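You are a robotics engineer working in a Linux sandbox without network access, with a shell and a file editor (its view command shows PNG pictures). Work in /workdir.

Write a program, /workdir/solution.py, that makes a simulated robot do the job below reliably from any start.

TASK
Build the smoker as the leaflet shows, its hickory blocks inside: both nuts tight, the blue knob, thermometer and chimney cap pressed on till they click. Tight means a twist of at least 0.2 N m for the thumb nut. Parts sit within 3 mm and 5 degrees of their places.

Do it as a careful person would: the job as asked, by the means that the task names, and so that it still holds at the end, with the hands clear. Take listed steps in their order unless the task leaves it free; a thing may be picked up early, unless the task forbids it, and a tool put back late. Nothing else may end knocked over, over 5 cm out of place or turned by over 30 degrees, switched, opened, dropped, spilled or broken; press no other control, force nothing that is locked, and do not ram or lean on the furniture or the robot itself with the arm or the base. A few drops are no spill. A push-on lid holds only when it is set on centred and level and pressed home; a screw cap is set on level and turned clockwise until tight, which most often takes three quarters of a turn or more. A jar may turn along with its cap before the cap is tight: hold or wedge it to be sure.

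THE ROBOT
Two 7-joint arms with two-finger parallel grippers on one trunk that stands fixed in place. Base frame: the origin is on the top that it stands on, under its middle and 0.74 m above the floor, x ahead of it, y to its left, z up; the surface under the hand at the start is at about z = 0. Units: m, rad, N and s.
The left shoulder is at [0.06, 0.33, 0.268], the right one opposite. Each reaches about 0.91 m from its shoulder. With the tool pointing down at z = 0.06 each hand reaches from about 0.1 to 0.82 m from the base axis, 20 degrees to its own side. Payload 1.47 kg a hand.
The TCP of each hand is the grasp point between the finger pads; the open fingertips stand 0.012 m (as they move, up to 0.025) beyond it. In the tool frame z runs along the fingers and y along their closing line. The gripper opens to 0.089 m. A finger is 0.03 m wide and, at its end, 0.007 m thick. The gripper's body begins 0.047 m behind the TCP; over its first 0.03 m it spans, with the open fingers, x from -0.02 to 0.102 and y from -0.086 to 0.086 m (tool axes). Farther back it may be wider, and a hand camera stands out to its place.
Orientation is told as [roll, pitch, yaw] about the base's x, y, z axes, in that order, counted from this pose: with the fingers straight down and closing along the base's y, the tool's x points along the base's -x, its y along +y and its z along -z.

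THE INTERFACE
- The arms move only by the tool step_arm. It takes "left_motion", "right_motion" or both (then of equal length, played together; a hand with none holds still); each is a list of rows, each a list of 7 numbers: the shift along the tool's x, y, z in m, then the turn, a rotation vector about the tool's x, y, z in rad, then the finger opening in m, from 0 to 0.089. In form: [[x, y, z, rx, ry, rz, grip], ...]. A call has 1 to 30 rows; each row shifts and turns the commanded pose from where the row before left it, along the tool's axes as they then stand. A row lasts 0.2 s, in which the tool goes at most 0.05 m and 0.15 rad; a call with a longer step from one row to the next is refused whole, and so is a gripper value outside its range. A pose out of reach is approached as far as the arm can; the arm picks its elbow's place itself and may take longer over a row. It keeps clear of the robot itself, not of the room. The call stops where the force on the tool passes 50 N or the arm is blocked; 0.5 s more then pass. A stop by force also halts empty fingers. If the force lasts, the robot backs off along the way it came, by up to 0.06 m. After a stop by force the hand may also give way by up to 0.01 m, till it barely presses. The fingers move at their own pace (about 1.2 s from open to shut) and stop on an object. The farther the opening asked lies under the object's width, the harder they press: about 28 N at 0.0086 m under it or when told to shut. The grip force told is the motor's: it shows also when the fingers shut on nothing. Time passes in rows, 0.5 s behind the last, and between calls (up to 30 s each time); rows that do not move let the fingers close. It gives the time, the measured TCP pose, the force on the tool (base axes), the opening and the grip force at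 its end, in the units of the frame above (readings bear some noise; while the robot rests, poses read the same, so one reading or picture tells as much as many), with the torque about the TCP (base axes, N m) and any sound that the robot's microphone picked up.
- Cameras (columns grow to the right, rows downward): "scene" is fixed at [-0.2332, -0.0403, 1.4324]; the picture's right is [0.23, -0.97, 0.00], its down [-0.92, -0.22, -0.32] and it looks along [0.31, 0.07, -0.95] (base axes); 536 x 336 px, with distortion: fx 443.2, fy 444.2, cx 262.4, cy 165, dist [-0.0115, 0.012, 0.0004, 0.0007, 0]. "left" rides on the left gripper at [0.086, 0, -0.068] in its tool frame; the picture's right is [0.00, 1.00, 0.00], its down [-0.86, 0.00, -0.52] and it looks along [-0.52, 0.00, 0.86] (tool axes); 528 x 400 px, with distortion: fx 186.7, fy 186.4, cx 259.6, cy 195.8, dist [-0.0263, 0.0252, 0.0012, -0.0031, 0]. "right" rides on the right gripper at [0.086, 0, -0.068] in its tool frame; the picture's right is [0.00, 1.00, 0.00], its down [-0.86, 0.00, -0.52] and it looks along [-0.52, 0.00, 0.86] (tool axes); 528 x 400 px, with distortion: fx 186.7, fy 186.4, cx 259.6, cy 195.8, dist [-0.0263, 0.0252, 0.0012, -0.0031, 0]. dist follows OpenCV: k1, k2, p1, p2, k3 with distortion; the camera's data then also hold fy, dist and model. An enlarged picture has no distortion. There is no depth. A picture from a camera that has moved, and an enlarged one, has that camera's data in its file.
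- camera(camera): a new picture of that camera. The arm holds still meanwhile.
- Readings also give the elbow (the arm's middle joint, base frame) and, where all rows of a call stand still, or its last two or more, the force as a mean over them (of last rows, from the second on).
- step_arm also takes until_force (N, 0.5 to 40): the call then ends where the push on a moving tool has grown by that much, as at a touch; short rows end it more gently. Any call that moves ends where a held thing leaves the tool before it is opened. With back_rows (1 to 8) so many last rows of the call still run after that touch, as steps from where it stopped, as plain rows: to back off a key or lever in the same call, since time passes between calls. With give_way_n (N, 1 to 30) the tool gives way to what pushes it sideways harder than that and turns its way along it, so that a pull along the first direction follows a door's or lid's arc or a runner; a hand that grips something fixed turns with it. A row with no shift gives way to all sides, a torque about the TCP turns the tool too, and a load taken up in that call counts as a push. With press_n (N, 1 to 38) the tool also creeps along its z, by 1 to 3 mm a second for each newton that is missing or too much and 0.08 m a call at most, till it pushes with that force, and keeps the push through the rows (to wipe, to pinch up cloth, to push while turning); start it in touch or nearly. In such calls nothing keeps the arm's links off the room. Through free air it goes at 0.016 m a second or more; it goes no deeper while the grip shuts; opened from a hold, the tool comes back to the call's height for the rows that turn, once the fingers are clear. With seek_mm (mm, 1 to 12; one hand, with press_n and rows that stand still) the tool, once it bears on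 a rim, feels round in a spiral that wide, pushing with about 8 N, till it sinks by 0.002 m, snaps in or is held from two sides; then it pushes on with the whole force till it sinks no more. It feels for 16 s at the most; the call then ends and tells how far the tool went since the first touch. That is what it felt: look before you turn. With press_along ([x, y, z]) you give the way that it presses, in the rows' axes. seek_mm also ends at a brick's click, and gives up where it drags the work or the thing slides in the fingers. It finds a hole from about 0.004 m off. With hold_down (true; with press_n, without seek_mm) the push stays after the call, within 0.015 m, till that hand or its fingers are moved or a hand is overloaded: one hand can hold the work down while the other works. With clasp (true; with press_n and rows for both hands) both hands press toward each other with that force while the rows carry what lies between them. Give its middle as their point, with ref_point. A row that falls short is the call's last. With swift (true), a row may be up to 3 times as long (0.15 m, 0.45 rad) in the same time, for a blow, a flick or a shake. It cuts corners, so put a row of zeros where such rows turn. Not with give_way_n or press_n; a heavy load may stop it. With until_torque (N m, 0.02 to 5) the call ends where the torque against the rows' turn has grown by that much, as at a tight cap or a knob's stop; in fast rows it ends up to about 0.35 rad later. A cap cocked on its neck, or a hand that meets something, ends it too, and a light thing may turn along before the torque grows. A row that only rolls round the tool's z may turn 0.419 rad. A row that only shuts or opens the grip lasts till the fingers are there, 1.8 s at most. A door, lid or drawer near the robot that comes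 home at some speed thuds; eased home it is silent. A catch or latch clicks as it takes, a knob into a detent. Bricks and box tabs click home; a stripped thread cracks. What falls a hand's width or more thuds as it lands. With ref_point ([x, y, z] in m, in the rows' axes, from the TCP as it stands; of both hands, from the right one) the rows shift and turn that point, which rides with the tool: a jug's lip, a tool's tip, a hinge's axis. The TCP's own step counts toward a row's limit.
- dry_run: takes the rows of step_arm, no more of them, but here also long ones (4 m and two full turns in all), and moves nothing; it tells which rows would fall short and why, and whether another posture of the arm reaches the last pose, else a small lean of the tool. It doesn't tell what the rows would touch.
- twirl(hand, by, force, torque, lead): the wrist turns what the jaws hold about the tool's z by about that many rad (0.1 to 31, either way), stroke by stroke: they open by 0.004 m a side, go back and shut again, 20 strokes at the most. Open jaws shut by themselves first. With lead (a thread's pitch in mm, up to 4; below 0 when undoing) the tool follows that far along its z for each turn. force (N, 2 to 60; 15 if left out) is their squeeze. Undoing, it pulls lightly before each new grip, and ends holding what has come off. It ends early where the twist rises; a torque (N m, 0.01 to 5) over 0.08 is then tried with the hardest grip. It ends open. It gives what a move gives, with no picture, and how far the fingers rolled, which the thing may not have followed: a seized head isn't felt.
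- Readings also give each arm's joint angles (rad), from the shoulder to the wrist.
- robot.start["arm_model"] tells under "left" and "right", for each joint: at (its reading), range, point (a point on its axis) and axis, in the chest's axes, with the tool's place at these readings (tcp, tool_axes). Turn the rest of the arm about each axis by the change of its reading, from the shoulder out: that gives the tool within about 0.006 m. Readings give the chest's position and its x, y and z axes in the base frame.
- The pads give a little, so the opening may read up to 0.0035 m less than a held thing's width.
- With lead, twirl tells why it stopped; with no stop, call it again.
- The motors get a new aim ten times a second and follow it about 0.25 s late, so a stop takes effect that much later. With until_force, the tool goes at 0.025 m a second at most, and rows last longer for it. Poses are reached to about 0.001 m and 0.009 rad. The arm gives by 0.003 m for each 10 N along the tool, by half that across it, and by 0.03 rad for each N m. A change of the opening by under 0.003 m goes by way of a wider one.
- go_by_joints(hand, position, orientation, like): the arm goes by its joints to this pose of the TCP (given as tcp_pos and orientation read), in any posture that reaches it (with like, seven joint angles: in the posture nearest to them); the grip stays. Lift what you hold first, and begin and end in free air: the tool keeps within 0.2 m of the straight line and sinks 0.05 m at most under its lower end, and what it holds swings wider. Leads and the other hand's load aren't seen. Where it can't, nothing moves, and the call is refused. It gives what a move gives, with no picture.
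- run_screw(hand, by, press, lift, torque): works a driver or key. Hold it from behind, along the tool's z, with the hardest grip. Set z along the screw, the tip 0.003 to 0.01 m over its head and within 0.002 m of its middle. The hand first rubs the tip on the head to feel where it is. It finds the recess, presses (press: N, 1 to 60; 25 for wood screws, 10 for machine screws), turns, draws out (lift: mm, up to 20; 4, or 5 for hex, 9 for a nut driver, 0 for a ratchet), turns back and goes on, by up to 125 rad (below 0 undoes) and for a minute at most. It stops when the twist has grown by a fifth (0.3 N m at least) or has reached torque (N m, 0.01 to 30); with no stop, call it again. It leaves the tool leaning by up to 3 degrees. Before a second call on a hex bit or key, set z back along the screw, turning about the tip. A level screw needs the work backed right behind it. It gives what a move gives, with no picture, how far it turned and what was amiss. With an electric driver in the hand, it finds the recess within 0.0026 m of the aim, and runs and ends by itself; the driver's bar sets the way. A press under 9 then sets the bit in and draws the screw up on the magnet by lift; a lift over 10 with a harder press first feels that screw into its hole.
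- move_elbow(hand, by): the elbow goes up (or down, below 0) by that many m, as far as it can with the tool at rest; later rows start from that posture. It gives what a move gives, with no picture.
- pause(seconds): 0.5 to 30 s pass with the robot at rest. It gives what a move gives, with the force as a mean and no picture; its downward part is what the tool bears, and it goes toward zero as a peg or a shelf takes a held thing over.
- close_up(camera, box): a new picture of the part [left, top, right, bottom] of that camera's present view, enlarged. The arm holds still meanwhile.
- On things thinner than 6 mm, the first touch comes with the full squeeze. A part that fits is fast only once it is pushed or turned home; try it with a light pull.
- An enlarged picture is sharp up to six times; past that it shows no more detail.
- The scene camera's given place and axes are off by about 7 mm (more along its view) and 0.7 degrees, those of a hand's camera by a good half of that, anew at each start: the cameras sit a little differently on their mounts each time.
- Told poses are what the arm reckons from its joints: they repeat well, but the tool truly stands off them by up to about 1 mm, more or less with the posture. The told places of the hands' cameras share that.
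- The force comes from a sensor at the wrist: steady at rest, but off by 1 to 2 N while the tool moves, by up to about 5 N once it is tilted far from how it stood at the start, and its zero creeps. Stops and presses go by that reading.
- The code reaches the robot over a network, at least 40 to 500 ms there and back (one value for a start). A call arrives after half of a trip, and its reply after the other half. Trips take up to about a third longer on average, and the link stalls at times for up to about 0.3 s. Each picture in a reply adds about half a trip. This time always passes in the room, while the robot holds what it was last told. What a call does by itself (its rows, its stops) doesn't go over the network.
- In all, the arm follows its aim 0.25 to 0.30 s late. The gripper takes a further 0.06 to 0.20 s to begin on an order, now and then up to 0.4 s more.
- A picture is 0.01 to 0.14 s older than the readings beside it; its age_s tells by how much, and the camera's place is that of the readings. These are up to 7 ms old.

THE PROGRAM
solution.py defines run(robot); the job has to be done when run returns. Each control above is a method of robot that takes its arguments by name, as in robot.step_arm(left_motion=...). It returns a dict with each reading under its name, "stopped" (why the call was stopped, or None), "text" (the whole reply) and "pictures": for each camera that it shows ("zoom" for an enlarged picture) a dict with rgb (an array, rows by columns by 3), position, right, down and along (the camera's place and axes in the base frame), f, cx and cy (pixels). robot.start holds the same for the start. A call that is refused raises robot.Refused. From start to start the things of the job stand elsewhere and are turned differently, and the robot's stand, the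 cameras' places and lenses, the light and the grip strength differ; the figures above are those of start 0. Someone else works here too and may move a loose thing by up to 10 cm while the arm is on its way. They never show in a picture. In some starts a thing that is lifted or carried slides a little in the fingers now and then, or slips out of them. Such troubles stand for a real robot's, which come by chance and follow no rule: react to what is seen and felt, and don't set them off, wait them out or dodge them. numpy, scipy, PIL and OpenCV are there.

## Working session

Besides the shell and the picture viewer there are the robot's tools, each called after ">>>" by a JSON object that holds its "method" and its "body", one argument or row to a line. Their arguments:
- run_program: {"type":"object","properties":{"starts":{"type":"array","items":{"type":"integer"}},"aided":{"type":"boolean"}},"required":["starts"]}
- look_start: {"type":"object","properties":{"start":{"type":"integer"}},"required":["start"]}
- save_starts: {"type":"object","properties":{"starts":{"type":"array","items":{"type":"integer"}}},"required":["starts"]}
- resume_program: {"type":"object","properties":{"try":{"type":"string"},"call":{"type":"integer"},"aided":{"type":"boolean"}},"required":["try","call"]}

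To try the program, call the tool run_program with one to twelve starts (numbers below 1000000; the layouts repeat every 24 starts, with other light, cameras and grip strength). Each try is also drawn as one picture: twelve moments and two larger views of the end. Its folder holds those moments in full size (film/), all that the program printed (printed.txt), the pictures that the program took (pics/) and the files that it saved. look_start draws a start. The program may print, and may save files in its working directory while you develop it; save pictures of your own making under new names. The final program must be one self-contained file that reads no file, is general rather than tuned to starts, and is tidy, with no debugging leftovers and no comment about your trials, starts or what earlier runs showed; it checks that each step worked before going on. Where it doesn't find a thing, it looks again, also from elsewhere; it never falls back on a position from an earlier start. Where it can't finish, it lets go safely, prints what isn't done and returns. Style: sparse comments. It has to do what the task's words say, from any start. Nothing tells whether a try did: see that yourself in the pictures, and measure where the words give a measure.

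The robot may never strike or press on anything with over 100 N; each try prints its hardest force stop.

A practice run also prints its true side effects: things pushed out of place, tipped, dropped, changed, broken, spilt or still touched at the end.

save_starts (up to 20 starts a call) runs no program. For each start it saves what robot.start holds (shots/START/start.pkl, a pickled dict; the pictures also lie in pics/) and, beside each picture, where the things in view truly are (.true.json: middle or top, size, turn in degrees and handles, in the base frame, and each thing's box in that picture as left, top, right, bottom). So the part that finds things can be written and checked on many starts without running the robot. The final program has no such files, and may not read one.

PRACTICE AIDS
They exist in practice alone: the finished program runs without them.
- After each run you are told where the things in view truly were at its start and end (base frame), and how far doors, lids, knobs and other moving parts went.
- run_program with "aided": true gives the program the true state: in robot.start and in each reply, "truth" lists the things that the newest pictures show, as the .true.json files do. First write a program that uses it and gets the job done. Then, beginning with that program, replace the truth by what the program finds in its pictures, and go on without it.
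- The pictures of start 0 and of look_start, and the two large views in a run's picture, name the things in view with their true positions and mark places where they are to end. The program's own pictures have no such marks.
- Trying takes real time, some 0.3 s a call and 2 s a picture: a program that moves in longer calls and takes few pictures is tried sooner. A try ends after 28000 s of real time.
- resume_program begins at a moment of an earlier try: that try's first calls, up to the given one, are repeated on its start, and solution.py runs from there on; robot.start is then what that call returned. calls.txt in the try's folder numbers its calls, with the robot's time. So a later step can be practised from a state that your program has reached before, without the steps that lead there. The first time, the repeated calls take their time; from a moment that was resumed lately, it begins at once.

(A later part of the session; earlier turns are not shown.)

>>> {"method": "run_program", "body": {
  "starts": [89,90,93,97,95,99,100,78]
}}

```text
start 89: the program ran to its end; ended at 1519 s after 584 calls; force stops 0; side effects: none; picture: runs/023_start89/film.png
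truly, at the start (base frame, m): smoker firebox middle [0.218, -0.021, 0.024], turned -87.0 degrees; wood pan middle [0.38, -0.115, 0.009], turned -90.0 degrees; hickory block middle [0.309, -0.186, 0.014], turned -25.0 degrees; hickory block middle [0.09, -0.224, 0.014], turned -39.0 degrees; hickory block middle [0.306, 0.14, 0.014], turned -88.0 degrees; hickory block middle [0.445, 0.034, 0.014], turned 168.0 degrees; smoker body middle [0.439, -0.33, 0.035], turned 153.0 degrees; drip pan middle [0.452, -0.13, 0.015], turned -90.0 degrees; half grate middle [0.467, 0.333, 0.012], turned 95.0 degrees; half grate middle [0.42, 0.2, 0.012], turned -107.0 degrees; smoker lid middle [0.252, 0.275, 0.033], turned -87.0 degrees; handle spacer middle [0.055, 0.15, 0.01], turned -138.0 degrees; handle spacer middle [0.195, -0.164, 0.01], turned 15.0 degrees; wooden handle bar middle [0.258, -0.295, 0.006], turned 173.0 degrees; chimney pipe middle [0.082, 0.206, 0.028], turned 101.0 degrees; thumb nut middle [0.413, 0.104, 0.008], turned -134.0 degrees
truly, at the end (base frame, m): smoker firebox middle [0.218, -0.021, 0.024], turned -88.0 degrees; wood pan middle [0.241, -0.019, 0.023], turned -87.0 degrees; hickory block middle [0.239, 0.027, 0.032], turned -87.0 degrees; hickory block middle [0.241, -0.035, 0.032], turned -88.0 degrees; smoker body middle [0.239, -0.019, 0.075], turned 93.0 degrees; drip pan middle [0.238, -0.019, 0.073], turned -87.0 degrees; half grate middle [0.241, -0.061, 0.102], turned 92.0 degrees; half grate middle [0.237, 0.022, 0.102], turned -87.0 degrees; smoker lid middle [0.24, -0.019, 0.136], turned -88.0 degrees; handle spacer middle [0.242, -0.054, 0.132], turned -122.0 degrees; handle spacer middle [0.239, 0.015, 0.132], turned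 9.0 degrees; wooden handle bar middle [0.24, -0.019, 0.148], turned -88.0 degrees; chimney pipe middle [0.277, -0.082, 0.15], turned 118.0 degrees; thumb nut middle [0.241, -0.054, 0.161], turned 130.0 degrees; thumb nut middle [0.238, 0.016, 0.161], turned 131.0 degrees; chimney cap middle [0.277, -0.082, 0.185], turned -18.0 degrees
the fingers missed the block
the bar does not sit right in the fingers
the bar does not sit right in the fingers
The smoker is built.

start 90: the program ran to its end; ended at 1188 s after 572 calls; force stops 0; side effects: none; picture: runs/023_start90/film.png
truly, at the start (base frame, m): smoker firebox middle [0.288, 0.425, 0.024], turned -90.0 degrees; wood pan middle [0.429, 0.31, 0.009], turned -76.0 degrees; hickory block middle [0.067, 0.436, 0.014], turned 148.0 degrees; hickory block middle [0.279, 0.203, 0.014], turned 129.0 degrees; hickory block middle [0.53, 0.17, 0.014], turned -21.0 degrees; hickory block middle [0.153, 0.303, 0.014], turned 167.0 degrees; smoker body middle [0.411, 0.12, 0.035], turned -94.0 degrees; drip pan middle [0.513, 0.325, 0.015], turned -90.0 degrees; half grate middle [0.455, 0.767, 0.012], turned -114.0 degrees; half grate middle [0.414, 0.649, 0.012], turned -86.0 degrees; smoker lid middle [0.272, 0.674, 0.033], turned -91.0 degrees; handle spacer middle [0.228, 0.557, 0.01], turned 171.0 degrees; handle spacer middle [0.438, 0.548, 0.01], turned -160.0 degrees; wooden handle bar middle [0.279, 0.064, 0.006], turned 146.0 degrees; chimney pipe middle [0.528, 0.6, 0.028], turned 12.0 degrees; thumb nut middle [0.506, 0.529, 0.008], turned 173.0 degrees
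truly, at the end (base frame, m): smoker firebox middle [0.288, 0.425, 0.024], turned -90.0 degrees; wood pan middle [0.309, 0.425, 0.023], turned 90.0 degrees; hickory block middle [0.309, 0.439, 0.032], turned 90.0 degrees; hickory block middle [0.309, 0.379, 0.032], turned -90.0 degrees; smoker body middle [0.309, 0.426, 0.075], turned -90.0 degrees; drip pan middle [0.308, 0.426, 0.073], turned 90.0 degrees; half grate middle [0.31, 0.384, 0.102], turned -90.0 degrees; half grate middle [0.309, 0.468, 0.102], turned -90.0 degrees; smoker lid middle [0.308, 0.425, 0.136], turned -90.0 degrees; handle spacer middle [0.308, 0.46, 0.132], turned 36.0 degrees; handle spacer middle [0.308, 0.39, 0.132], turned -176.0 degrees; wooden handle bar middle [0.307, 0.425, 0.148], turned -90.0 degrees; chimney pipe middle [0.343, 0.362, 0.15], turned -138.0 degrees; thumb nut middle [0.308, 0.46, 0.161], turned 177.0 degrees; thumb nut middle [0.308, 0.39, 0.161], turned -16.0 degrees; chimney cap middle [0.343, 0.362, 0.185], turned 3.0 degrees
the left arm found no way
the left arm was stopped: it fell short
the lid may not lie right
The smoker is built.

start 93: the program ran to its end; ended at 1113 s after 484 calls; force stops 0; side effects: none; picture: runs/023_start93/film.png
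truly, at the start (base frame, m): smoker firebox middle [0.294, 0.34, 0.024], turned -92.0 degrees; wood pan middle [0.426, 0.232, 0.009], turned -89.0 degrees; hickory block middle [0.264, -0.02, 0.014], turned 24.0 degrees; hickory block middle [0.299, 0.099, 0.014], turned -117.0 degrees; hickory block middle [0.556, 0.048, 0.014], turned -57.0 degrees; hickory block middle [0.302, 0.179, 0.014], turned 78.0 degrees; smoker body middle [0.445, 0.038, 0.035], turned -86.0 degrees; drip pan middle [0.513, 0.225, 0.015], turned -90.0 degrees; half grate middle [0.423, 0.711, 0.012], turned -124.0 degrees; half grate middle [0.431, 0.553, 0.012], turned -97.0 degrees; smoker lid middle [0.175, 0.602, 0.033], turned 163.0 degrees; handle spacer middle [0.157, 0.249, 0.01], turned 111.0 degrees; handle spacer middle [0.537, 0.429, 0.01], turned 159.0 degrees; wooden handle bar middle [0.068, 0.099, 0.006], turned -125.0 degrees; chimney pipe middle [0.16, 0.456, 0.028], turned 103.0 degrees; thumb nut middle [0.228, 0.469, 0.008], turned -76.0 degrees
truly, at the end (base frame, m): smoker firebox middle [0.294, 0.34, 0.024], turned -92.0 degrees; wood pan middle [0.315, 0.339, 0.023], turned -92.0 degrees; hickory block middle [0.317, 0.353, 0.032], turned -92.0 degrees; hickory block middle [0.312, 0.295, 0.032], turned -92.0 degrees; hickory block middle [0.318, 0.384, 0.032], turned 87.0 degrees; smoker body middle [0.315, 0.34, 0.075], turned -92.0 degrees; drip pan middle [0.314, 0.34, 0.073], turned 87.0 degrees; half grate middle [0.314, 0.298, 0.102], turned -92.0 degrees; half grate middle [0.318, 0.381, 0.102], turned -92.0 degrees; smoker lid middle [0.315, 0.34, 0.136], turned -92.0 degrees; handle spacer middle [0.317, 0.374, 0.132], turned 170.0 degrees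; handle spacer middle [0.314, 0.304, 0.132], turned 20.0 degrees; wooden handle bar middle [0.316, 0.339, 0.148], turned -92.0 degrees; chimney pipe middle [0.35, 0.274, 0.15], turned 41.0 degrees; thumb nut middle [0.314, 0.305, 0.161], turned 82.0 degrees; thumb nut middle [0.316, 0.375, 0.161], turned 40.0 degrees
the fingers missed the spacer
The smoker is built.

start 97: the program ran to its end; ended at 1131 s after 473 calls; force stops 0; side effects: none; picture: runs/023_start97/film.png
truly, at the start (base frame, m): smoker firebox middle [0.238, 0.175, 0.024], turned -90.0 degrees; wood pan middle [0.379, 0.098, 0.009], turned -85.0 degrees; hickory block middle [0.116, -0.053, 0.014], turned 71.0 degrees; hickory block middle [0.112, 0.016, 0.014], turned -24.0 degrees; hickory block middle [0.283, 0.008, 0.014], turned -90.0 degrees; hickory block middle [0.098, 0.157, 0.014], turned -158.0 degrees; smoker body middle [0.406, -0.136, 0.035], turned -157.0 degrees; drip pan middle [0.463, 0.084, 0.015], turned -95.0 degrees; half grate middle [0.391, 0.573, 0.012], turned 166.0 degrees; half grate middle [0.427, 0.413, 0.012], turned -84.0 degrees; smoker lid middle [0.22, 0.47, 0.033], turned -90.0 degrees; handle spacer middle [0.309, 0.542, 0.01], turned -62.0 degrees; wooden handle bar middle [0.243, -0.137, 0.006], turned -82.0 degrees; thumb nut middle [0.312, 0.315, 0.008], turned 2.0 degrees; thumb nut middle [0.435, 0.218, 0.008], turned 55.0 degrees; chimney cap middle [0.224, 0.322, 0.015], turned -102.0 degrees
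truly, at the end (base frame, m): smoker firebox middle [0.238, 0.175, 0.024], turned -90.0 degrees; wood pan middle [0.261, 0.174, 0.023], turned -90.0 degrees; hickory block middle [0.263, 0.16, 0.032], turned 91.0 degrees; hickory block middle [0.262, 0.188, 0.032], turned 90.0 degrees; smoker body middle [0.261, 0.176, 0.075], turned -90.0 degrees; drip pan middle [0.26, 0.176, 0.073], turned -90.0 degrees; half grate middle [0.262, 0.133, 0.102], turned -90.0 degrees; half grate middle [0.26, 0.217, 0.102], turned -90.0 degrees; smoker lid middle [0.261, 0.175, 0.136], turned -90.0 degrees; handle spacer middle [0.261, 0.209, 0.132], turned 82.0 degrees; handle spacer middle [0.261, 0.139, 0.132], turned -157.0 degrees; wooden handle bar middle [0.261, 0.174, 0.148], turned -90.0 degrees; chimney pipe middle [0.297, 0.11, 0.15], turned 115.0 degrees; thumb nut middle [0.261, 0.14, 0.161], turned -43.0 degrees; thumb nut middle [0.261, 0.21, 0.161], turned -28.0 degrees; chimney cap middle [0.297, 0.11, 0.185], turned 169.0 degrees
The smoker is built.

start 95: the program ran to its end; ended at 1279 s after 545 calls; force stops 0; side effects: none; picture: runs/023_start95/film.png
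truly, at the start (base frame, m): smoker firebox middle [0.238, 0.175, 0.024], turned -90.0 degrees; wood pan middle [0.38, 0.08, 0.009], turned -92.0 degrees; hickory block middle [0.278, 0.353, 0.014], turned 51.0 degrees; hickory block middle [0.495, -0.094, 0.014], turned 63.0 degrees; hickory block middle [0.23, 0.036, 0.014], turned 154.0 degrees; hickory block middle [0.131, 0.015, 0.014], turned 56.0 degrees; smoker body middle [0.316, -0.118, 0.035], turned 104.0 degrees; drip pan middle [0.465, 0.059, 0.015], turned -87.0 degrees; half grate middle [0.255, 0.505, 0.012], turned -2.0 degrees; half grate middle [0.375, 0.4, 0.012], turned -90.0 degrees; smoker lid middle [0.057, 0.485, 0.033], turned 13.0 degrees; handle spacer middle [0.376, 0.283, 0.01], turned 14.0 degrees; handle spacer middle [0.419, 0.493, 0.01], turned 87.0 degrees; wooden handle bar middle [0.079, -0.166, 0.006], turned 155.0 degrees; chimney pipe middle [0.365, 0.218, 0.028], turned -48.0 degrees; thumb nut middle [0.367, 0.505, 0.008], turned 90.0 degrees
truly, at the end (base frame, m): smoker firebox middle [0.238, 0.175, 0.024], turned -90.0 degrees; wood pan middle [0.26, 0.174, 0.023], turned -90.0 degrees; hickory block middle [0.26, 0.188, 0.032], turned -90.0 degrees; hickory block middle [0.259, 0.127, 0.032], turned 90.0 degrees; smoker body middle [0.261, 0.176, 0.075], turned 90.0 degrees; drip pan middle [0.26, 0.176, 0.073], turned -90.0 degrees; half grate middle [0.262, 0.134, 0.102], turned 90.0 degrees; half grate middle [0.261, 0.217, 0.102], turned -90.0 degrees; smoker lid middle [0.262, 0.176, 0.136], turned -90.0 degrees; handle spacer middle [0.262, 0.21, 0.132], turned -97.0 degrees; handle spacer middle [0.262, 0.14, 0.132], turned 24.0 degrees; wooden handle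 bar middle [0.262, 0.175, 0.148], turned 90.0 degrees; chimney pipe middle [0.297, 0.111, 0.15], turned -93.0 degrees; thumb nut middle [0.262, 0.141, 0.161], turned 132.0 degrees; thumb nut middle [0.262, 0.211, 0.161], turned -2.0 degrees; chimney cap middle [0.297, 0.111, 0.185], turned 93.0 degrees
the spacer may not lie right
the bar does not sit right in the fingers
The smoker is built.

start 99: the program ran to its end; ended at 1071 s after 491 calls; force stops 0; side effects: none; picture: runs/023_start99/film.png
truly, at the start (base frame, m): smoker firebox middle [0.226, -0.028, 0.024], turned -91.0 degrees; wood pan middle [0.376, -0.091, 0.009], turned -87.0 degrees; hickory block middle [0.329, -0.218, 0.014], turned 0.0 degrees; hickory block middle [0.266, -0.15, 0.014], turned -89.0 degrees; hickory block middle [0.213, -0.308, 0.014], turned 88.0 degrees; smoker body middle [0.418, -0.33, 0.035], turned -172.0 degrees; drip pan middle [0.462, -0.069, 0.015], turned -81.0 degrees; half grate middle [0.378, 0.288, 0.012], turned -93.0 degrees; half grate middle [0.425, 0.16, 0.012], turned -93.0 degrees; smoker lid middle [0.234, 0.278, 0.033], turned -87.0 degrees; handle spacer middle [0.508, 0.291, 0.01], turned -21.0 degrees; handle spacer middle [0.115, 0.222, 0.01], turned -101.0 degrees; wooden handle bar middle [0.008, -0.136, 0.006], turned 51.0 degrees; chimney pipe middle [0.059, 0.131, 0.028], turned 41.0 degrees; thumb nut middle [0.369, 0.077, 0.008], turned -52.0 degrees; thumb nut middle [0.124, 0.11, 0.008], turned -162.0 degrees
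truly, at the end (base frame, m): smoker firebox middle [0.226, -0.028, 0.024], turned -91.0 degrees; wood pan middle [0.247, -0.029, 0.023], turned -91.0 degrees; smoker body middle [0.248, -0.029, 0.075], turned -91.0 degrees; drip pan middle [0.249, -0.028, 0.073], turned -91.0 degrees; half grate middle [0.248, -0.071, 0.102], turned -91.0 degrees; half grate middle [0.25, 0.013, 0.102], turned -91.0 degrees; smoker lid middle [0.247, -0.029, 0.136], turned -91.0 degrees; handle spacer middle [0.247, -0.064, 0.132], turned -82.0 degrees; handle spacer middle [0.248, 0.006, 0.132], turned -101.0 degrees; wooden handle bar middle [0.248, -0.029, 0.148], turned 89.0 degrees; chimney pipe middle [0.283, -0.092, 0.15], turned 86.0 degrees; thumb nut middle [0.248, 0.006, 0.161], turned -152.0 degrees; thumb nut middle [0.247, -0.064, 0.161], turned -111.0 degrees; chimney cap middle [0.283, -0.092, 0.185], turned -89.0 degrees; dial thermometer middle [0.212, 0.031, 0.133], turned -124.0 degrees; air knob middle [0.16, -0.027, 0.03], turned 155.0 degrees
the left arm found no way
the left arm was stopped: it fell short
The smoker is built.

start 100: the program ran to its end; ended at 1061 s after 460 calls; force stops 0; side effects: none; picture: runs/023_start100/film.png
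truly, at the start (base frame, m): smoker firebox middle [0.288, 0.125, 0.024], turned -90.0 degrees; wood pan middle [0.426, 0.02, 0.009], turned -95.0 degrees; hickory block middle [0.267, -0.089, 0.014], turned -60.0 degrees; hickory block middle [0.12, 0.163, 0.014], turned 13.0 degrees; hickory block middle [0.602, -0.06, 0.014], turned -11.0 degrees; hickory block middle [0.155, 0.05, 0.014], turned 151.0 degrees; smoker body middle [0.427, -0.167, 0.035], turned -82.0 degrees; drip pan middle [0.508, 0.035, 0.015], turned -93.0 degrees; half grate middle [0.465, 0.454, 0.012], turned -86.0 degrees; half grate middle [0.422, 0.351, 0.012], turned -89.0 degrees; smoker lid middle [0.281, 0.359, 0.033], turned -90.0 degrees; handle spacer middle [0.134, 0.237, 0.01], turned -119.0 degrees; handle spacer middle [0.179, 0.369, 0.01], turned 43.0 degrees; wooden handle bar middle [0.155, -0.218, 0.006], turned -7.0 degrees; chimney pipe middle [0.532, 0.345, 0.028], turned 21.0 degrees; thumb nut middle [0.441, 0.141, 0.008], turned 149.0 degrees
truly, at the end (base frame, m): smoker firebox middle [0.288, 0.125, 0.024], turned -90.0 degrees; wood pan middle [0.311, 0.126, 0.023], turned -90.0 degrees; hickory block middle [0.31, 0.079, 0.032], turned 90.0 degrees; smoker body middle [0.31, 0.126, 0.075], turned -90.0 degrees; drip pan middle [0.31, 0.126, 0.073], turned -90.0 degrees; half grate middle [0.311, 0.084, 0.102], turned -90.0 degrees; half grate middle [0.311, 0.168, 0.102], turned -90.0 degrees; smoker lid middle [0.31, 0.125, 0.136], turned -90.0 degrees; handle spacer middle [0.31, 0.09, 0.132], turned -22.0 degrees; wooden handle bar middle [0.31, 0.125, 0.148], turned -90.0 degrees; chimney pipe middle [0.346, 0.061, 0.15], turned -159.0 degrees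; thumb nut middle [0.31, 0.16, 0.161], turned -144.0 degrees; thumb nut middle [0.31, 0.09, 0.161], turned 27.0 degrees; chimney cap middle [0.346, 0.061, 0.185], turned 93.0 degrees; dial thermometer middle [0.273, 0.185, 0.132], turned -17.0 degrees; air knob middle [0.222, 0.125, 0.03], turned 131.0 degrees
The smoker is built.

start 78: the program ran to its end; ended at 995 s after 578 calls; force stops 0; side effects: none; picture: runs/023_start78/film.png
truly, at the start (base frame, m): smoker firebox middle [0.294, 0.317, 0.024], turned -88.0 degrees; wood pan middle [0.434, 0.234, 0.009], turned -87.0 degrees; hickory block middle [0.218, 0.188, 0.014], turned -98.0 degrees; hickory block middle [0.144, 0.278, 0.014], turned 168.0 degrees; hickory block middle [0.536, 0.06, 0.014], turned 28.0 degrees; hickory block middle [0.133, 0.132, 0.014], turned 11.0 degrees; smoker body middle [0.429, 0.024, 0.035], turned -91.0 degrees; drip pan middle [0.513, 0.225, 0.015], turned -90.0 degrees; half grate middle [0.418, 0.67, 0.012], turned -92.0 degrees; half grate middle [0.394, 0.529, 0.012], turned 138.0 degrees; smoker lid middle [0.128, 0.611, 0.033], turned -170.0 degrees; handle spacer middle [0.434, 0.342, 0.01], turned -134.0 degrees; handle spacer middle [0.499, 0.605, 0.01], turned 82.0 degrees; wooden handle bar middle [0.241, 0.068, 0.006], turned -103.0 degrees; thumb nut middle [0.092, 0.218, 0.008], turned 142.0 degrees; thumb nut middle [0.523, 0.399, 0.008], turned 144.0 degrees
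truly, at the end (base frame, m): smoker firebox middle [0.294, 0.317, 0.024], turned -88.0 degrees; wood pan middle [0.316, 0.319, 0.023], turned -88.0 degrees; hickory block middle [0.316, 0.365, 0.032], turned -88.0 degrees; hickory block middle [0.144, 0.278, 0.014], turned 168.0 degrees; hickory block middle [0.317, 0.304, 0.032], turned -88.0 degrees; hickory block middle [0.316, 0.335, 0.032], turned -88.0 degrees; smoker body middle [0.429, 0.024, 0.035], turned -91.0 degrees; drip pan middle [0.513, 0.225, 0.015], turned -90.0 degrees; half grate middle [0.418, 0.67, 0.012], turned -92.0 degrees; half grate middle [0.394, 0.529, 0.012], turned 138.0 degrees; smoker lid middle [0.128, 0.611, 0.033], turned -170.0 degrees; handle spacer middle [0.434, 0.342, 0.01], turned -134.0 degrees; handle spacer middle [0.499, 0.605, 0.01], turned 82.0 degrees; wooden handle bar middle [0.241, 0.068, 0.006], turned -103.0 degrees; chimney pipe middle [0.091, 0.414, 0.028], turned -29.0 degrees; thumb nut middle [0.092, 0.218, 0.008], turned 142.0 degrees
the left arm was stopped: it fell short
the left arm was stopped: it fell short
the left arm was stopped: it fell short
the right arm found no way
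the left arm was stopped: it fell short
the left arm was stopped: it fell short
the left arm was stopped: it fell short
Stopped: no block was found. Not fitted: block, body, drip pan, grate, grate, lid, spacer, spacer, bar, nut, nut, thermometer, pipe, cap.
```

```bash
cd /workdir; grep -n "TROUBLE\|PLAN\|CLOSE\|REFUSED\|not reached\|search\|fallen\|GAVE" runs/023_start78/log.txt | cut -c1-330 | head -90
```

```text
1:[28 29 59] search firebox 1.16 body 0.95 lid 1.02 drip pan 1.15 wood pan 1.11 | rest wood pan 0.89 wood pan 0.83 wood pan 0.76 wood pan 0.74 wood pan 0.73 wood pan 0.70 wood pan 0.70 | missing ['grate', 'bar', 'pipe', 'thermometer', 'cap', 'knob', 'nut', 'spacer', 'block']
5:[53 76 194] search firebox 1.27 body 1.28 lid 1.27 drip pan 1.38 wood pan 1.38 grate 1.32 grate 1.44 bar 1.27 pipe 1.05 thermometer 1.50 cap 1.65 knob 1.48 nut 1.52 nut 1.40 spacer 1.50 spacer 1.38 block 1.38 block 0.99 block 1.07 block 1.05 | rest  | missing []
7:[53 76 204] PLAN knob [0.316, 0.101] left lean -10 w 0.026 direct 0.256 5.656
15:[71 127 270] PLAN wood pan [0.434, 0.234] right lean 10 w 0.054 direct 1.353 3.412
27:[95 157 317] PLAN block [0.217, 0.188] left lean -10 w 0.024 direct 0.795 3.01
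37:[114 182 357] PLAN block [0.143, 0.279] left lean -30 w 0.044 direct 3.594 3.114
39:[119 188 364] TROUBLE the left arm was stopped: it fell short [] [159.  275.6  59.3]
40:[126 196 375] not reached left [0.1  0.28 0.28] it fell short
41:[130 201 384] search bar 1.31 pipe 1.42 thermometer 1.47 cap 1.72 nut 1.55 block 1.40 block 1.17 | rest  | missing []
42:[130 201 385] PLAN block [0.144, 0.279] left lean -30 w 0.044 direct 16.359 3.114
44:[135 209 394] TROUBLE the left arm was stopped: it fell short [] [159.7 275.1  59.1]
45:[142 218 405] not reached left [0.1  0.28 0.28] it fell short
46:[146 222 414] search bar 1.29 pipe 1.40 thermometer 1.49 cap 1.72 nut 1.55 | rest  | missing ['block']
47:[146 222 418] fallen 1.41 (144 279 14) 0 | 1.29 (142 279 12) 90 | 0.84 (250 112 22) 90 | 0.78 (247 100 22) 90 | 0.77 (234 52 22) 90 | 0.73 (151 277 12) 90
48:[149 231 429] CLOSE close021_block [143.7 278.8  12.3] tilt 1.138 sup 0.685 hue 0.005 1 [(1, 40), (1, 40), (88, 34), (88, 34), (92, 31), (92, 33), (90, -7), (89, -8), (91, 6), (92, 7), (92, 34), (92, 34), (88, 34), (88, 34), (89, 6), (93, 8), (89, -2), (87, -1)]
49:[149 231 430] PLAN block [0.144, 0.279] left lean 50 w 0.024 RELAY 16.883 0.266
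51:[156 245 444] TROUBLE the left arm was stopped: it fell short [] [137.2 248.   59.1]
52:[164 256 457] not reached left [0.1  0.28 0.28] it fell short
53:[168 261 466] search bar 1.30 pipe 1.40 thermometer 1.47 cap 1.72 nut 1.54 | rest  | missing ['block']
54:[168 261 470] fallen 1.41 (144 279 14) 0 | 1.30 (142 279 12) 90 | 0.86 (248 103 22) 90 | 0.85 (250 112 22) 90 | 0.83 (247 99 22) 90 | 0.67 (151 135 12) 90
55:[168 261 471] CLOSE close024_block [143.7 278.5  13.5] tilt 0.0 sup 0.0 hue inf 0 [(0, 0), (0, 0), (90, 0), (90, 0), (90, 0), (90, 0), (90, 0), (90, 0), (90, 0), (90, 0), (90, 0), (90, 0), (90, 0), (90, 0), (90, 0), (90, 0), (90, 0), (90, 0)]
57:[175 279 495] CLOSE close025_block [250.  101.1  23.9] tilt 90.34 sup 0.27 hue 0.095 3 [(90, -10), (89, -4), (89, -20), (80, -18), (90, -12), (88, -9), (90, -12), (90, -4), (89, -10), (90, -4), (91, -14), (91, -10)]
59:[187 302 521] CLOSE close026_block [133.7 132.8  13.2] tilt 88.794 sup 0.439 hue inf 3 [(92, -17), (89, 40), (91, -25), (84, -22), (89, -17), (87, 26), (90, 17), (87, 36)]
62:[194 316 537] REFUSED right it found no way there; nothing moved from [  196.9   208.4   381.5    -6.3    -1.6 -3141.2] to [  97.3  278.2  382.     0.     0.  3141.6] [[1.27, 0.33, 0.07, 1.18, -0.02, 1.64, 1.33], [-1.49, 0.0, -0.08, 1.78, -0.0, 1.37, 0.0]] [1.51, 0.67, 0.0, 0.64, 0.0, 1.83, 1.51]
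63:[194 316 537] not reached right [0.1  0.28 0.28] None
64:[194 316 537] not reached right [0.2  0.35 0.28] None
65:[194 316 539] search bar 1.34 pipe 1.45 thermometer 1.42 nut 1.63 | rest  | missing ['block']
66:[194 316 541] fallen 1.38 (144 279 14) 0 | 1.35 (142 280 12) 90 | 0.92 (150 269 22) 90 | 0.84 (157 137 12) 90 | 0.83 (250 112 22) 90 | 0.83 (242 274 36) 90
67:[194 316 541] CLOSE close028_block [143.8 279.1  13.5] tilt 0.0 sup 0.0 hue inf 0 [(0, 0), (0, 0), (90, 0), (90, 0), (90, 0), (90, 0), (90, 0), (90, 0), (90, 0), (90, 0), (90, 0), (90, 0), (90, 0), (90, 0)]
69:[206 341 570] CLOSE close029_block [134.  143.4  21.5] tilt 84.47 sup 0.267 hue 0.023 3 [(92, -37), (88, -23), (89, -26), (84, -10), (90, -35), (91, -22), (89, -31), (98, -13), (85, -30), (82, -16), (86, -37), (98, -13)]
71:[214 359 589] CLOSE close030_block [252.5 114.1  24.8] tilt 98.487 sup 0.22 hue 0.04 3 [(90, -21), (98, -17), (90, -21), (81, -17)]
72:[214 359 589] PLAN block [0.134, 0.132] right lean 10 w 0.044 direct 1.315 3.412
77:[225 377 611] REFUSED right it found no way there; nothing moved from [  129.2   131.    123.7   256.5    33.  -2931.9] to [  317.5   328.3   123.7   133.1   142.6 -1548.8] [[1.52, 0.1, -0.04, 2.26, -0.24, 0.74, 1.46], [-1.45, 0.0, -0.12, 1.77, -0.0, 1.37, -0.0]] [1.18, 0.82, 0.0, 1.19, 0.09, 0.97, -0.46]
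78:[226 377 611] REFUSED right it found no way there; nothing moved from [  129.2   131.    123.7   256.5    33.  -2931.9] to [  214.8   251.1   175.5   144.9    44.7 -2261.2] [[1.52, 0.1, -0.04, 2.26, -0.24, 0.74, 1.46], [-1.45, 0.0, -0.12, 1.77, -0.0, 1.37, -0.0]] [1.33, 0.41, 0.0, 1.68, -0.08, 0.95, 0.5]
79:[226 377 611] TROUBLE the right arm found no way [] [129.2 131.  123.7]
81:[237 395 634] search bar 1.29 thermometer 1.41 nut 1.49 | rest  | missing ['block']
82:[237 395 637] fallen 1.36 (144 279 14) 0 | 1.25 (142 280 12) 90 | 1.11 (134 132 14) 0 | 0.98 (132 132 12) 90 | 0.94 (-44 -98 14) 0 | 0.85 (-46 -100 12) 90
83:[237 395 637] CLOSE close034_block [143.9 278.9  13.5] tilt 0.0 sup 0.0 hue inf 0 [(0, 0), (0, 0), (90, 0), (90, 0), (90, 0), (90, 0)]
84:[248 416 664] CLOSE close035_block [133.9 132.5  12.7] tilt 0.449 sup 0.557 hue 0.036 3 [(1, 78), (0, 84), (94, 46), (94, 47), (1, 73), (0, 83), (86, 48), (86, 47), (86, 46), (86, 47), (94, 46), (94, 47)]
85:[248 416 665] PLAN block [0.134, 0.133] left lean -10 w 0.044 direct 1.642 3.381
94:[268 444 706] PLAN block [0.536, 0.061] right lean 0 w 0.044 direct 7.354 3.385
104:[321 510 824] search body 1.29 lid 1.23 drip pan 1.35 grate 1.32 grate 1.36 bar 1.22 pipe 1.15 thermometer 1.53 cap 1.68 nut 1.54 nut 1.42 spacer 1.50 spacer 1.38 | rest  | missing ['block']
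105:[321 510 851] fallen 1.37 (143 279 14) 0 | 1.11 (141 280 12) 90 | 0.85 (386 -337 14) 0 | 0.77 (386 -346 14) 0 | 0.69 (360 -2 72) 90 | 0.67 (360 -11 72) 90
106:[324 543 886] CLOSE close047_block [143.5 278.7  12.9] tilt 2.117 sup 0.73 hue 0.167 1 [(2, 46), (2, 46), (84, 42), (84, 42), (92, 45), (96, 43)]
107:[324 543 887] PLAN block [0.144, 0.279] left lean -30 w 0.044 direct 3.755 4.25
109:[331 551 896] TROUBLE the left arm was stopped: it fell short [] [159.5 274.9  59.3]
110:[338 559 907] not reached left [0.1  0.28 0.28] it fell short
111:[342 564 918] search bar 1.34 pipe 1.41 thermometer 1.46 cap 1.72 nut 1.55 block 1.42 | rest  | missing []
112:[342 564 918] PLAN block [0.144, 0.279] left lean -30 w 0.044 direct 16.382 4.25
114:[347 573 930] TROUBLE the left arm was stopped: it fell short [] [159.9 275.8  60.5]
115:[354 582 942] not reached left [0.1  0.28 0.28] it fell short
116:[358 586 951] search bar 1.31 pipe 1.40 thermometer 1.49 cap 1.72 nut 1.53 | rest  | missing ['block']
117:[358 586 957] fallen 1.42 (144 279 14) 0 | 1.30 (142 279 12) 90 | 0.86 (250 112 22) 90 | 0.80 (234 52 22) 90 | 0.78 (247 100 22) 90 | 0.76 (305 350 40) 90
118:[361 597 971] CLOSE close052_block [143.2 278.8  12.1] tilt 1.079 sup 0.673 hue 0.006 1 [(1, 39), (1, 39), (88, 30), (88, 30), (89, -9), (88, -9), (89, 8), (91, 0), (89, -5), (91, 0), (92, 30), (92, 31), (88, -2), (88, 7), (89, -10), (86, -9), (89, 3), (95, 11)]
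119:[361 597 972] PLAN block [0.143, 0.279] left lean -30 w 0.044 direct 28.871 4.25
121:[368 606 985] TROUBLE the left arm was stopped: it fell short [] [160.  275.4  60.3]
122:[375 615 996] not reached left [0.1  0.28 0.28] it fell short
123:[379 620 1006] search bar 1.33 pipe 1.38 thermometer 1.51 cap 1.73 nut 1.53 | rest  | missing ['block']
124:[379 620 1011] fallen 1.38 (144 279 14) 0 | 1.28 (142 279 12) 90 | 0.83 (249 112 22) 90 | 0.78 (234 51 22) 90 | 0.65 (335 421 28) 0 | 0.65 (303 420 28) 0
125:[379 620 1012] CLOSE close055_block [143.5 278.6  13.5] tilt 0.0 sup 0.0 hue inf 0 [(0, 0), (0, 0), (90, 0), (90, 0), (90, 0), (90, 0), (90, 0), (90, 0), (90, 0), (90, 0), (90, 0), (90, 0), (90, 0), (90, 0)]
127:[386 640 1038] CLOSE close056_block [251.8 116.8  22.7] tilt 91.044 sup 0.243 hue 0.0 3 [(89, -18), (81, -20), (91, -18), (95, -19)]
129:[393 654 1057] CLOSE close057_block [237.3  44.1  24.9] tilt 101.576 sup 0.229 hue 0.034 3 [(91, -26), (102, -16), (91, -28), (98, -24)]
132:[399 665 1070] REFUSED right it found no way there; nothing moved from [ 197.2  208.3  382.3    4.7   -1.6 3140. ] to [  97.2  278.7  382.     0.     0.  3141.6] [[1.28, 0.32, 0.05, 1.18, -0.01, 1.64, 1.33], [-1.53, 0.0, -0.04, 1.78, -0.0, 1.36, 0.0]] [1.51, 0.67, 0.0, 0.63, 0.0, 1.84, 1.51]
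133:[399 665 1070] not reached right [0.1  0.28 0.28] None
134:[399 665 1070] not reached right [0.2  0.35 0.28] None
135:[399 665 1071] search bar 1.35 pipe 1.48 thermometer 1.41 nut 1.62 | rest  | missing ['block']
136:[399 665 1075] fallen 1.38 (144 279 14) 0 | 1.34 (142 280 12) 90 | 0.96 (149 267 22) 90 | 0.85 (243 273 36) 90 | 0.85 (239 273 12) 90 | 0.85 (242 268 28) 0
137:[399 665 1075] CLOSE close059_block [143.8 278.9  13.5] tilt 0.0 sup 0.0 hue inf 0 [(0, 0), (0, 0), (90, 0), (90, 0), (90, 0), (90, 0), (90, 0), (90, 0), (90, 0), (90, 0), (90, 0), (90, 0), (90, 0), (90, 0)]
139:[400 665 1080] REFUSED right it found no way there; nothing moved from [ 197.2  208.3  382.3    4.7   -1.6 3140. ] to [ 243.3  272.9  128.6    0.     0.  2618. ] [[1.28, 0.32, 0.05, 1.18, -0.01, 1.64, 1.33], [-1.53, 0.0, -0.04, 1.78, -0.0, 1.36, 0.0]] [1.28, 0.64, 0.0, 1.43, 0.0, 1.07, 1.8]
140:[401 665 1081] REFUSED right it found no way there; nothing moved from [ 197.2  208.3  382.3    4.7   -1.6 3140. ] to [ 223.4  256.6  298.3    7.9   -0.9 2879.4] [[1.28, 0.32, 0.05, 1.18, -0.01, 1.64, 1.33], [-1.53, 0.0, -0.04, 1.78, -0.0, 1.36, 0.0]] [1.3, 0.49, 0.0, 1.18, 0.01, 1.47, 1.56]
141:[401 665 1081] not reached right [0.24 0.27 0.13] None
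143:[407 682 1100] CLOSE close060_block [251.3 277.9  25.6] tilt 5.605 sup 0.48 hue 0.251 2 [(89, 19), (90, 20), (91, 1), (89, 11), (0, 8), (6, 26), (89, 6), (86, 10), (88, -2), (83, 21), (89, 6), (87, 6), (2, 8), (1, 9), (90, 11), (94, 12), (90, 5), (85, 3), (89, 16), (88, 18), (92, 10), (87, 16), (91, 17), (89, 28)]
144:[413 695 1117] CLOSE close061_block [251.6 115.   24.5] tilt 79.918 sup 0.247 hue 0.021 3 [(90, -17), (80, -15), (90, -19), (100, -16)]
145:[447 732 1188] search body 1.26 lid 1.26 drip pan 1.37 grate 1.30 grate 1.38 bar 1.22 pipe 1.21 thermometer 1.52 cap 1.65 nut 1.55 nut 1.41 spacer 1.50 spacer 1.39 | rest  | missing ['block']
146:[447 732 1215] fallen 1.41 (143 279 14) 0 | 1.12 (141 280 12) 90 | 0.81 (386 -336 14) 0 | 0.80 (386 -325 14) 0 | 0.77 (386 -348 14) 0 | 0.76 (386 -343 14) 0
147:[447 732 1215] CLOSE close063_block [143.5 278.8  13.5] tilt 0.0 sup 0.0 hue inf 0 [(0, 0), (0, 0), (90, 0), (90, 0), (90, 0), (90, 0)]
148:[457 780 1263] CLOSE close064_block [ 384.9 -355.5    2.8] tilt 95.771 sup 0.424 hue 0.414 3 [(3, 16), (14, 16), (1, 9), (14, 22), (5, 19), (12, 7), (2, 17), (13, 9), (90, 19), (96, 32), (88, 14), (79, 19)]
149:[466 795 1281] CLOSE close065_block [453.9 683.   15.1] tilt 6.032 sup 0.499 hue 0.351 3 [(6, 62), (8, 39)]
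151:[505 838 1348] search lid 1.28 drip pan 1.39 grate 1.31 grate 1.39 bar 1.27 pipe 1.18 thermometer 1.48 cap 1.66 nut 1.54 nut 1.46 spacer 1.46 spacer 1.40 | rest  | missing ['block']
152:[505 838 1372] fallen 1.33 (143 278 14) 0 | 1.05 (142 280 12) 90 | 0.72 (452 691 16) 0 | 0.69 (397 -12 72) 90 | 0.68 (397 -12 74) 0 | 0.65 (397 51 74) 0
153:[505 838 1372] CLOSE close067_block [143.1 278.5  13.5] tilt 0.0 sup 0.0 hue inf 0 [(0, 0), (0, 0), (90, 0), (90, 0), (90, 0), (90, 0)]
154:[514 881 1409] CLOSE close068_block [453.8 682.9  15.2] tilt 6.099 sup 0.48 hue 0.35 3 [(6, 53), (9, 28)]
155:[520 891 1424] CLOSE close069_block [391.5 -28.5  72. ] tilt 89.421 sup 0.469 hue 2.242 3 [(89, 47), (79, 23), (1, 26), (10, 49), (89, 57), (80, 28), (89, 55), (87, 54), (2, 38), (7, 29), (2, 29), (7, 20), (89, 41), (81, 22), (1, 38), (10, 33), (91, 44), (96, 11), (91, 40), (99, 24), (90, 31), (99, 25), (91, 50), (94, 38)]
157:[558 934 1494] search body 1.32 lid 1.24 drip pan 1.40 grate 1.52 grate 1.27 bar 1.20 pipe 1.22 thermometer 1.55 cap 1.68 nut 1.53 nut 1.42 spacer 1.50 spacer 1.47 | rest  | missing ['block']
158:[558 934 1520] fallen 1.37 (143 279 14) 0 | 1.10 (142 280 12) 90 | 0.68 (452 691 16) 0 | 0.61 (445 645 14) 0 | 0.61 (173 695 30) 90 | 0.59 (396 693 16) 0
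159:[558 934 1520] CLOSE close071_block [143.2 278.9  13.5] tilt 0.0 sup 0.0 hue inf 0 [(0, 0), (0, 0), (90, 0), (90, 0), (90, 0), (90, 0)]
160:[569 979 1558] CLOSE close072_block [446.9 683.1  15.3] tilt 5.724 sup 0.453 hue 0.317 3 [(6, 42), (9, 20)]
161:[577 992 1573] CLOSE close073_block [451.  654.7  14.1] tilt 5.648 sup 0.498 hue 0.553 3 [(2, 25), (6, 51)]
162:[577 992 1573] GAVE UP no block was found
```

```bash
cd /workdir && for s in 89 90 93 95 97 99 100; do echo == $s; grep -h "TROUBLE\|CLOSE\|REFUSED\|not reached\|fallen\|GAVE\|SLID\|NOTE\|RELAY" runs/023_start$s/log.txt | cut -c1-300; done; sed -n 116,128p runs/023_start78/calls.txt | cut -c1-400
```

```text
== 89
[93 225 410] TROUBLE the fingers missed the block [] [304.7 141.5  40.2]
[141 323 560] SLID [ -1.3  -0.    0.9   0.1 -29.2  -0.2] 37.62 -2.661 34.458
[170 376 633] PLAN block [0.09, -0.223] right lean -30 w 0.024 RELAY 1.591 0.011
[245 516 833] SLID [-0.   0.   1.5 -0.  10.   0.1] 69.894 15.839 65.724
[249 526 854] SLID [ 1.1  0.  -5.1  0.  -4.6 -0. ] 69.894 3.438 39.656
[373 765 1262] SLID [-2.7  0.   2.3 -0.  14.7  0.1] 39.759 18.026 40.007
[377 772 1276] SLID [-1.9  0.   2.5 -0.1 42.1  0.2] 39.759 5.236 26.693
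[380 794 1351] SLID [  0.   -0.    4.9   0.2 -77.2  -0.7] 39.759 -1.283 23.996
[383 813 1417] SLID [-0.8 -0.   1.7 -0.1 38.5  0.4] 39.759 11.834 22.066
[390 824 1435] SLID [ -1.1  -0.    3.6   0.1 -28.1  -0.4] 39.759 2.611 21.074
[390 824 1435] TROUBLE the bar does not sit right in the fingers ['stopped in row 9 (left hand): F'] [238.8 -17.  193.2]
[404 849 1471] fallen 1.30 (258 -295 6) 0
[415 870 1497] CLOSE close098_bar [ 258.5 -295.1    6.2] tilt 0.101 sup 0.813 hue 0.004 3 [(0, 271), (0, 271)]
[432 902 1542] SLID [-3.3  0.   7.   0.  -1.8 -0. ] 52.021 -8.871 21.793
[432 902 1543] TROUBLE the bar does not sit right in the fingers ['stopped in row 13 (right hand): F'] [241.6 -16.4 198.2]
[445 924 1575] fallen 1.35 (259 -295 6) 0
[456 945 1598] CLOSE close105_bar [ 258.8 -295.2    6.8] tilt 0.138 sup 0.816 hue 0.004 3 [(0, 281), (0, 281)]
[515 1210 2102] SLID [ -0.8   0.    1.1   0.2 -57.7   0. ] 28.361 9.999 24.759
== 90
[91 163 281] REFUSED left it found no way there; nothing moved from [ 123.1  135.   118.2   90.   343.4 -518.2] to [230.7 423.6 118.2  -6.4 352.    3.4] [[0.0, -0.27, 0.0, 2.06, -0.0, 1.35, 0.0], [1.05, -0.53, 0.02, 2.84, 0.21, 1.14, -2.72]] [-0.37, -0.54, 0.0, 2.84, -0.13, 1.17, 2.84]
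[92 163 282] REFUSED left it found no way there; nothing moved from [ 123.1  135.   118.2   90.   343.4 -518.2] to [ 241.1  256.4  158.2  467.4  -54.3 2846. ] [[0.0, -0.27, 0.0, 2.06, -0.0, 1.35, 0.0], [1.05, -0.53, 0.02, 2.84, 0.21, 1.14, -2.72]] [0.35, -0.62, 0.0, 2.77, 0.03, 1.32, 0.07]
[92 163 282] TROUBLE the left arm found no way [] [123.1 135.  118.2]
[102 179 310] fallen 1.49 (117 138 10) 0 | 1.18 (117 138 10) 180 | 0.88 (118 138 13) 90
[113 199 338] CLOSE close005_knob [116.3 137.8   9.5] tilt 0.457 sup 0.738 hue 0.033 3 [(0, 75), (0, 75), (176, 40), (176, 40), (87, 12), (92, 9), (93, 7), (87, 11)]
[163 275 457] TROUBLE the left arm was stopped: it fell short [] [161.7 300.9  80.1]
[171 284 470] not reached left [0.1  0.3  0.28] it fell short
[175 289 478] fallen 1.16 (192 294 12) 90 | 1.05 (194 294 14) 0 | 0.91 (203 292 14) 0 | 0.79 (204 291 12) 90 | 0.77 (180 298 14) 0 | 0.77 (179 298 12) 90
[182 302 498] CLOSE close020_block [190.5 293.8  11.7] tilt 94.993 sup 0.598 hue 0.016 3 [(85, 90), (85, 90), (6, 66), (6, 65), (3, 21), (6, 66), (92, 28), (85, 90), (2, -14), (2, -13), (91, -5), (97, -1), (95, 90), (95, 91), (89, -5), (80, -18), (93, 2), (95, 90)]
[182 302 498] PLAN block [0.177, 0.297] left lean -32 w 0.044 RELAY 2.629 0.757
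[195 324 529] SLID [   0.9   -0.    -1.1    0.3 -105.4   -1.7] 18.187 4.887 40.497
[205 339 556] fallen 1.22 (429 275 14) 0 | 1.09 (428 274 12) 90 | 0.83 (336 103 74) 0 | 0.83 (428 274 16) 90 | 0.81 (430 275 17) 0 | 0.77 (486 93 74) 0
[211 356 577] CLOSE close025_block [428.9 274.7  13.4] tilt 0.769 sup 0.612 hue 0.002 3 [(1, 103), (1, 102), (93, 40), (98, 47), (97, 60), (98, 50), (1, 103), (1, 103), (86, 41), (82, 49), (83, 60), (83, 56)]
[250 413 658] PLAN block [0.068, 0.435] left lean -30 w 0.024 RELAY 1.122 0.022
[262 431 684] SLID [ -0.   -4.2   2.1 -23.1   0.3   0. ] 22.868 6.397 20.214
[408 648 1058] TROUBLE the lid may not lie right [] [309.6 424.7 211.3]
[415 660 1080] CLOSE close085_lid [310.  424.1 134.7] tilt 0.213 sup 0.622 hue 0.005 3 [(0, 296), (0, 296), (0, 298), (0, 295), (2, -2), (0, 295), (1, -32), (3, 44)]
== 93
[236 409 683] SLID [  0.   -0.3   2.2 -15.    0.    0. ] 143.147 47.616 80.376
[313 540 921] TROUBLE the fingers missed the spacer [] [537.3 428.9  29.4]
[334 572 976] SLID [ -0.8  -0.   -2.1   0.  -27.9  -0. ] 22.515 -2.53 22.311
[362 622 1082] PLAN nut [0.228, 0.468] left lean -10 w 0.026 RELAY 0.694 0.003
[394 669 1155] SLID [ 0.   0.   2.2  0.  -1.  -0. ] 25.353 -3.687 27.987
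== 95
[92 184 335] SLID [-1.2  0.   2.2  0.  10.4 -0. ] 104.376 26.804 68.243
[220 405 688] SLID [  0.5  -0.   -1.5  -0.1 -12.5   0. ] 73.509 2.717 38.153
[336 602 1073] SLID [  2.5  -0.   -4.7   0.  -13.9   0. ] 28.737 3.449 14.381
[350 627 1142] TROUBLE the spacer may not lie right [] [261.2 138.7 219.9]
[362 649 1172] CLOSE close086_spacer [261.8 139.2 132.4] tilt 0.878 sup 0.708 hue 0.006 3 [(1, 55), (1, 55), (2, 17), (1, 55), (3, 4), (7, 8), (2, 9), (16, 0)]
[381 686 1234] TROUBLE the bar does not sit right in the fingers ['stopped in row 13 (right hand): F'] [260.5 167.3 199.3]
[398 717 1282] fallen 1.34 (79 -166 6) 0
[404 728 1298] CLOSE close093_bar [  78.7 -166.2    6.4] tilt 1.404 sup 0.773 hue 0.0 3 [(1, 234), (1, 234)]
[422 761 1350] PLAN nut [0.201, 0.301] left lean -30 w 0.026 RELAY 1.663 0.066
== 97
[168 314 511] SLID [-2.4 -0.   0.9 -0.9 57.7 -0.1] 37.536 10.832 38.925
[194 356 574] SLID [  0.   -2.6  -2.5 -10.6  -0.   -0.1] 69.494 12.223 30.352
[216 394 627] SLID [ 0.4  0.   1.9  0.  -5.6  0. ] 80.898 14.209 46.503
[235 422 666] SLID [ 0.  -0.5  1.8  8.1  0.  -0. ] 108.682 73.224 142.082
[349 613 1044] PLAN nut [0.313, 0.314] left lean -10 w 0.026 RELAY 0.057 0.089
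== 99
[314 487 864] REFUSED left it found no way there; nothing moved from [ 249.8  -63.3  221.5   -7.5   -4.5 2088.5] to [   7.3 -137.   105.3    0.     0.   895.7] [[-0.32, -0.27, 0.0, 2.06, 0.0, 1.35, 0.0], [1.09, -0.1, 0.03, 2.17, -0.0, 1.07, 0.07]] [1.68, 0.17, 0.0, 2.21, 0.0, 0.76, -0.56]
[315 487 864] REFUSED left it found no way there; nothing moved from [ 249.8  -63.3  221.5   -7.5   -4.5 2088.5] to [ 136.8 -121.2  204.4   -2.     0.4 1492.7] [[-0.32, -0.27, 0.0, 2.06, 0.0, 1.35, 0.0], [1.09, -0.1, 0.03, 2.17, -0.0, 1.07, 0.07]] [1.4, -0.02, 0.0, 2.13, -0.0, 1.03, -0.25]
[315 487 864] TROUBLE the left arm found no way [] [249.8 -63.3 221.5]
[405 928 1653] TROUBLE the left arm was stopped: it fell short [] [ 189.3 -203.5  204.5]
[416 947 1679] fallen 1.66 (190 -204 10) 0 | 0.95 (192 -202 17) 58 | 0.86 (233 -52 132) 180 | 0.80 (173 -12 117) 58 | 0.79 (178 -19 132) 180 | 0.72 (160 -11 116) 58
[427 969 1702] CLOSE close097_thermometer [ 190.2 -203.8   10.3] tilt 1.039 sup 0.776 hue 0.0 3 [(1, 106), (1, 106), (56, 14), (51, 23), (176, 19), (166, 43), (174, 24), (165, 34)]
[445 998 1746] SLID [ 2.2  0.  -1.  -0.  36.7 -0. ] 33.432 19.122 41.47
== 100
[149 260 458] PLAN block [0.602, -0.06] left lean 0 w 0.024 RELAY 0.116 0.005
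116 185.1 s step_arm
117 185.2 s close_up
118 186.1 s step_arm
119 187.8 s step_arm
120 188.9 s step_arm
121 190.1 s step_arm
122 191.6 s go_by_joints
123 191.7 s close_up
124 193.6 s step_arm
125 194.8 s go_by_joints
126 196.0 s step_arm
127 197.3 s step_arm
128 199.2 s go_by_joints
```

View /workdir/runs/023_start78/film.png

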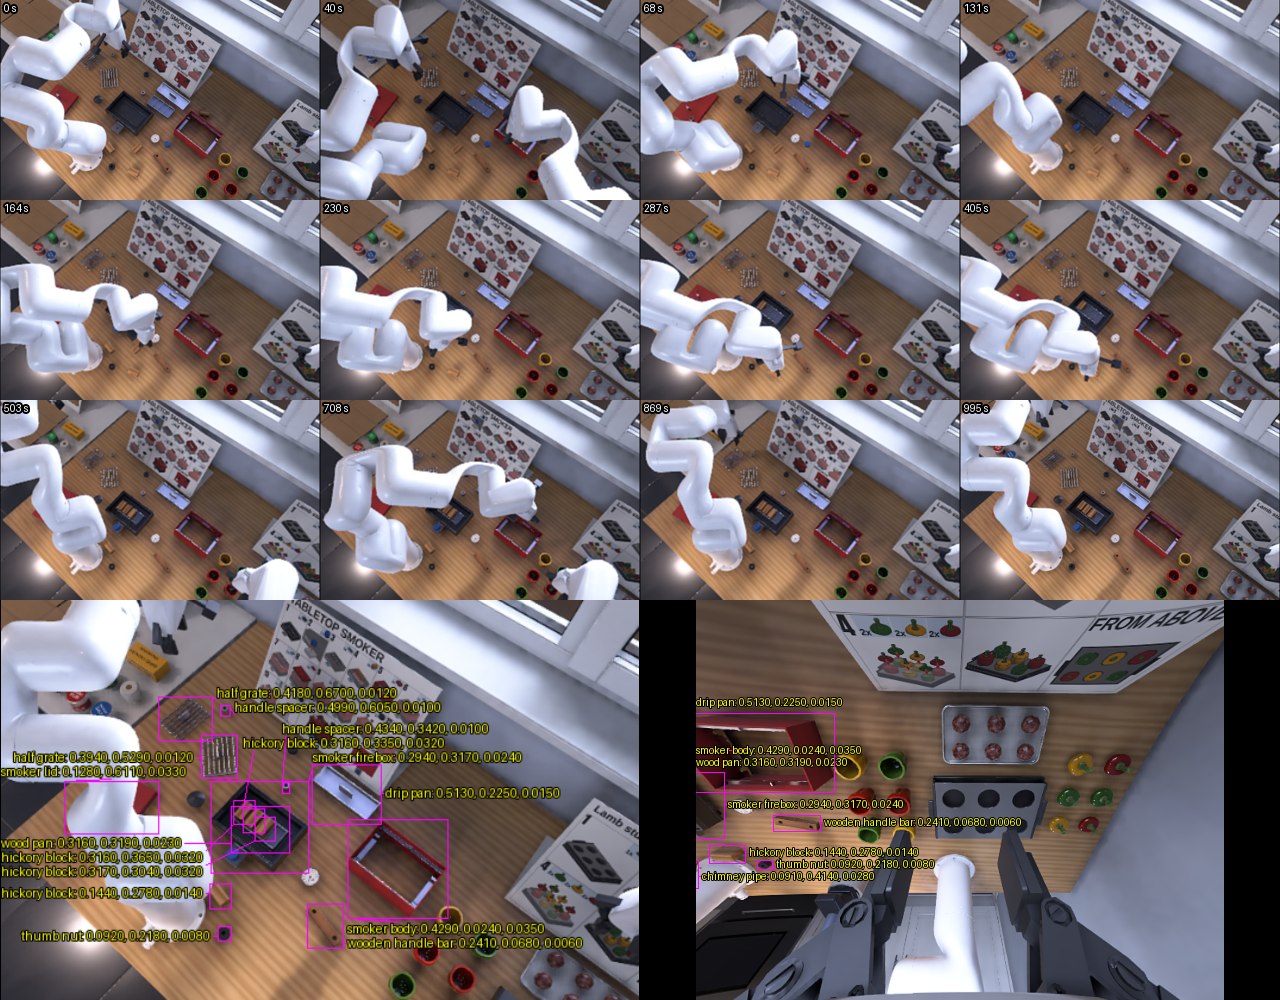

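```bash
cd /workdir && dev/lg 023_start89 84 100 260; dev/lg 023_start93 305 316 260; dev/lg 023_start90 155 172 260;  dev/lg 023_start89 360 392 260; dev/lg 023_start89 416 480 260; dev/lg 023_start95 325 383 260
```

```text
(no output)
```

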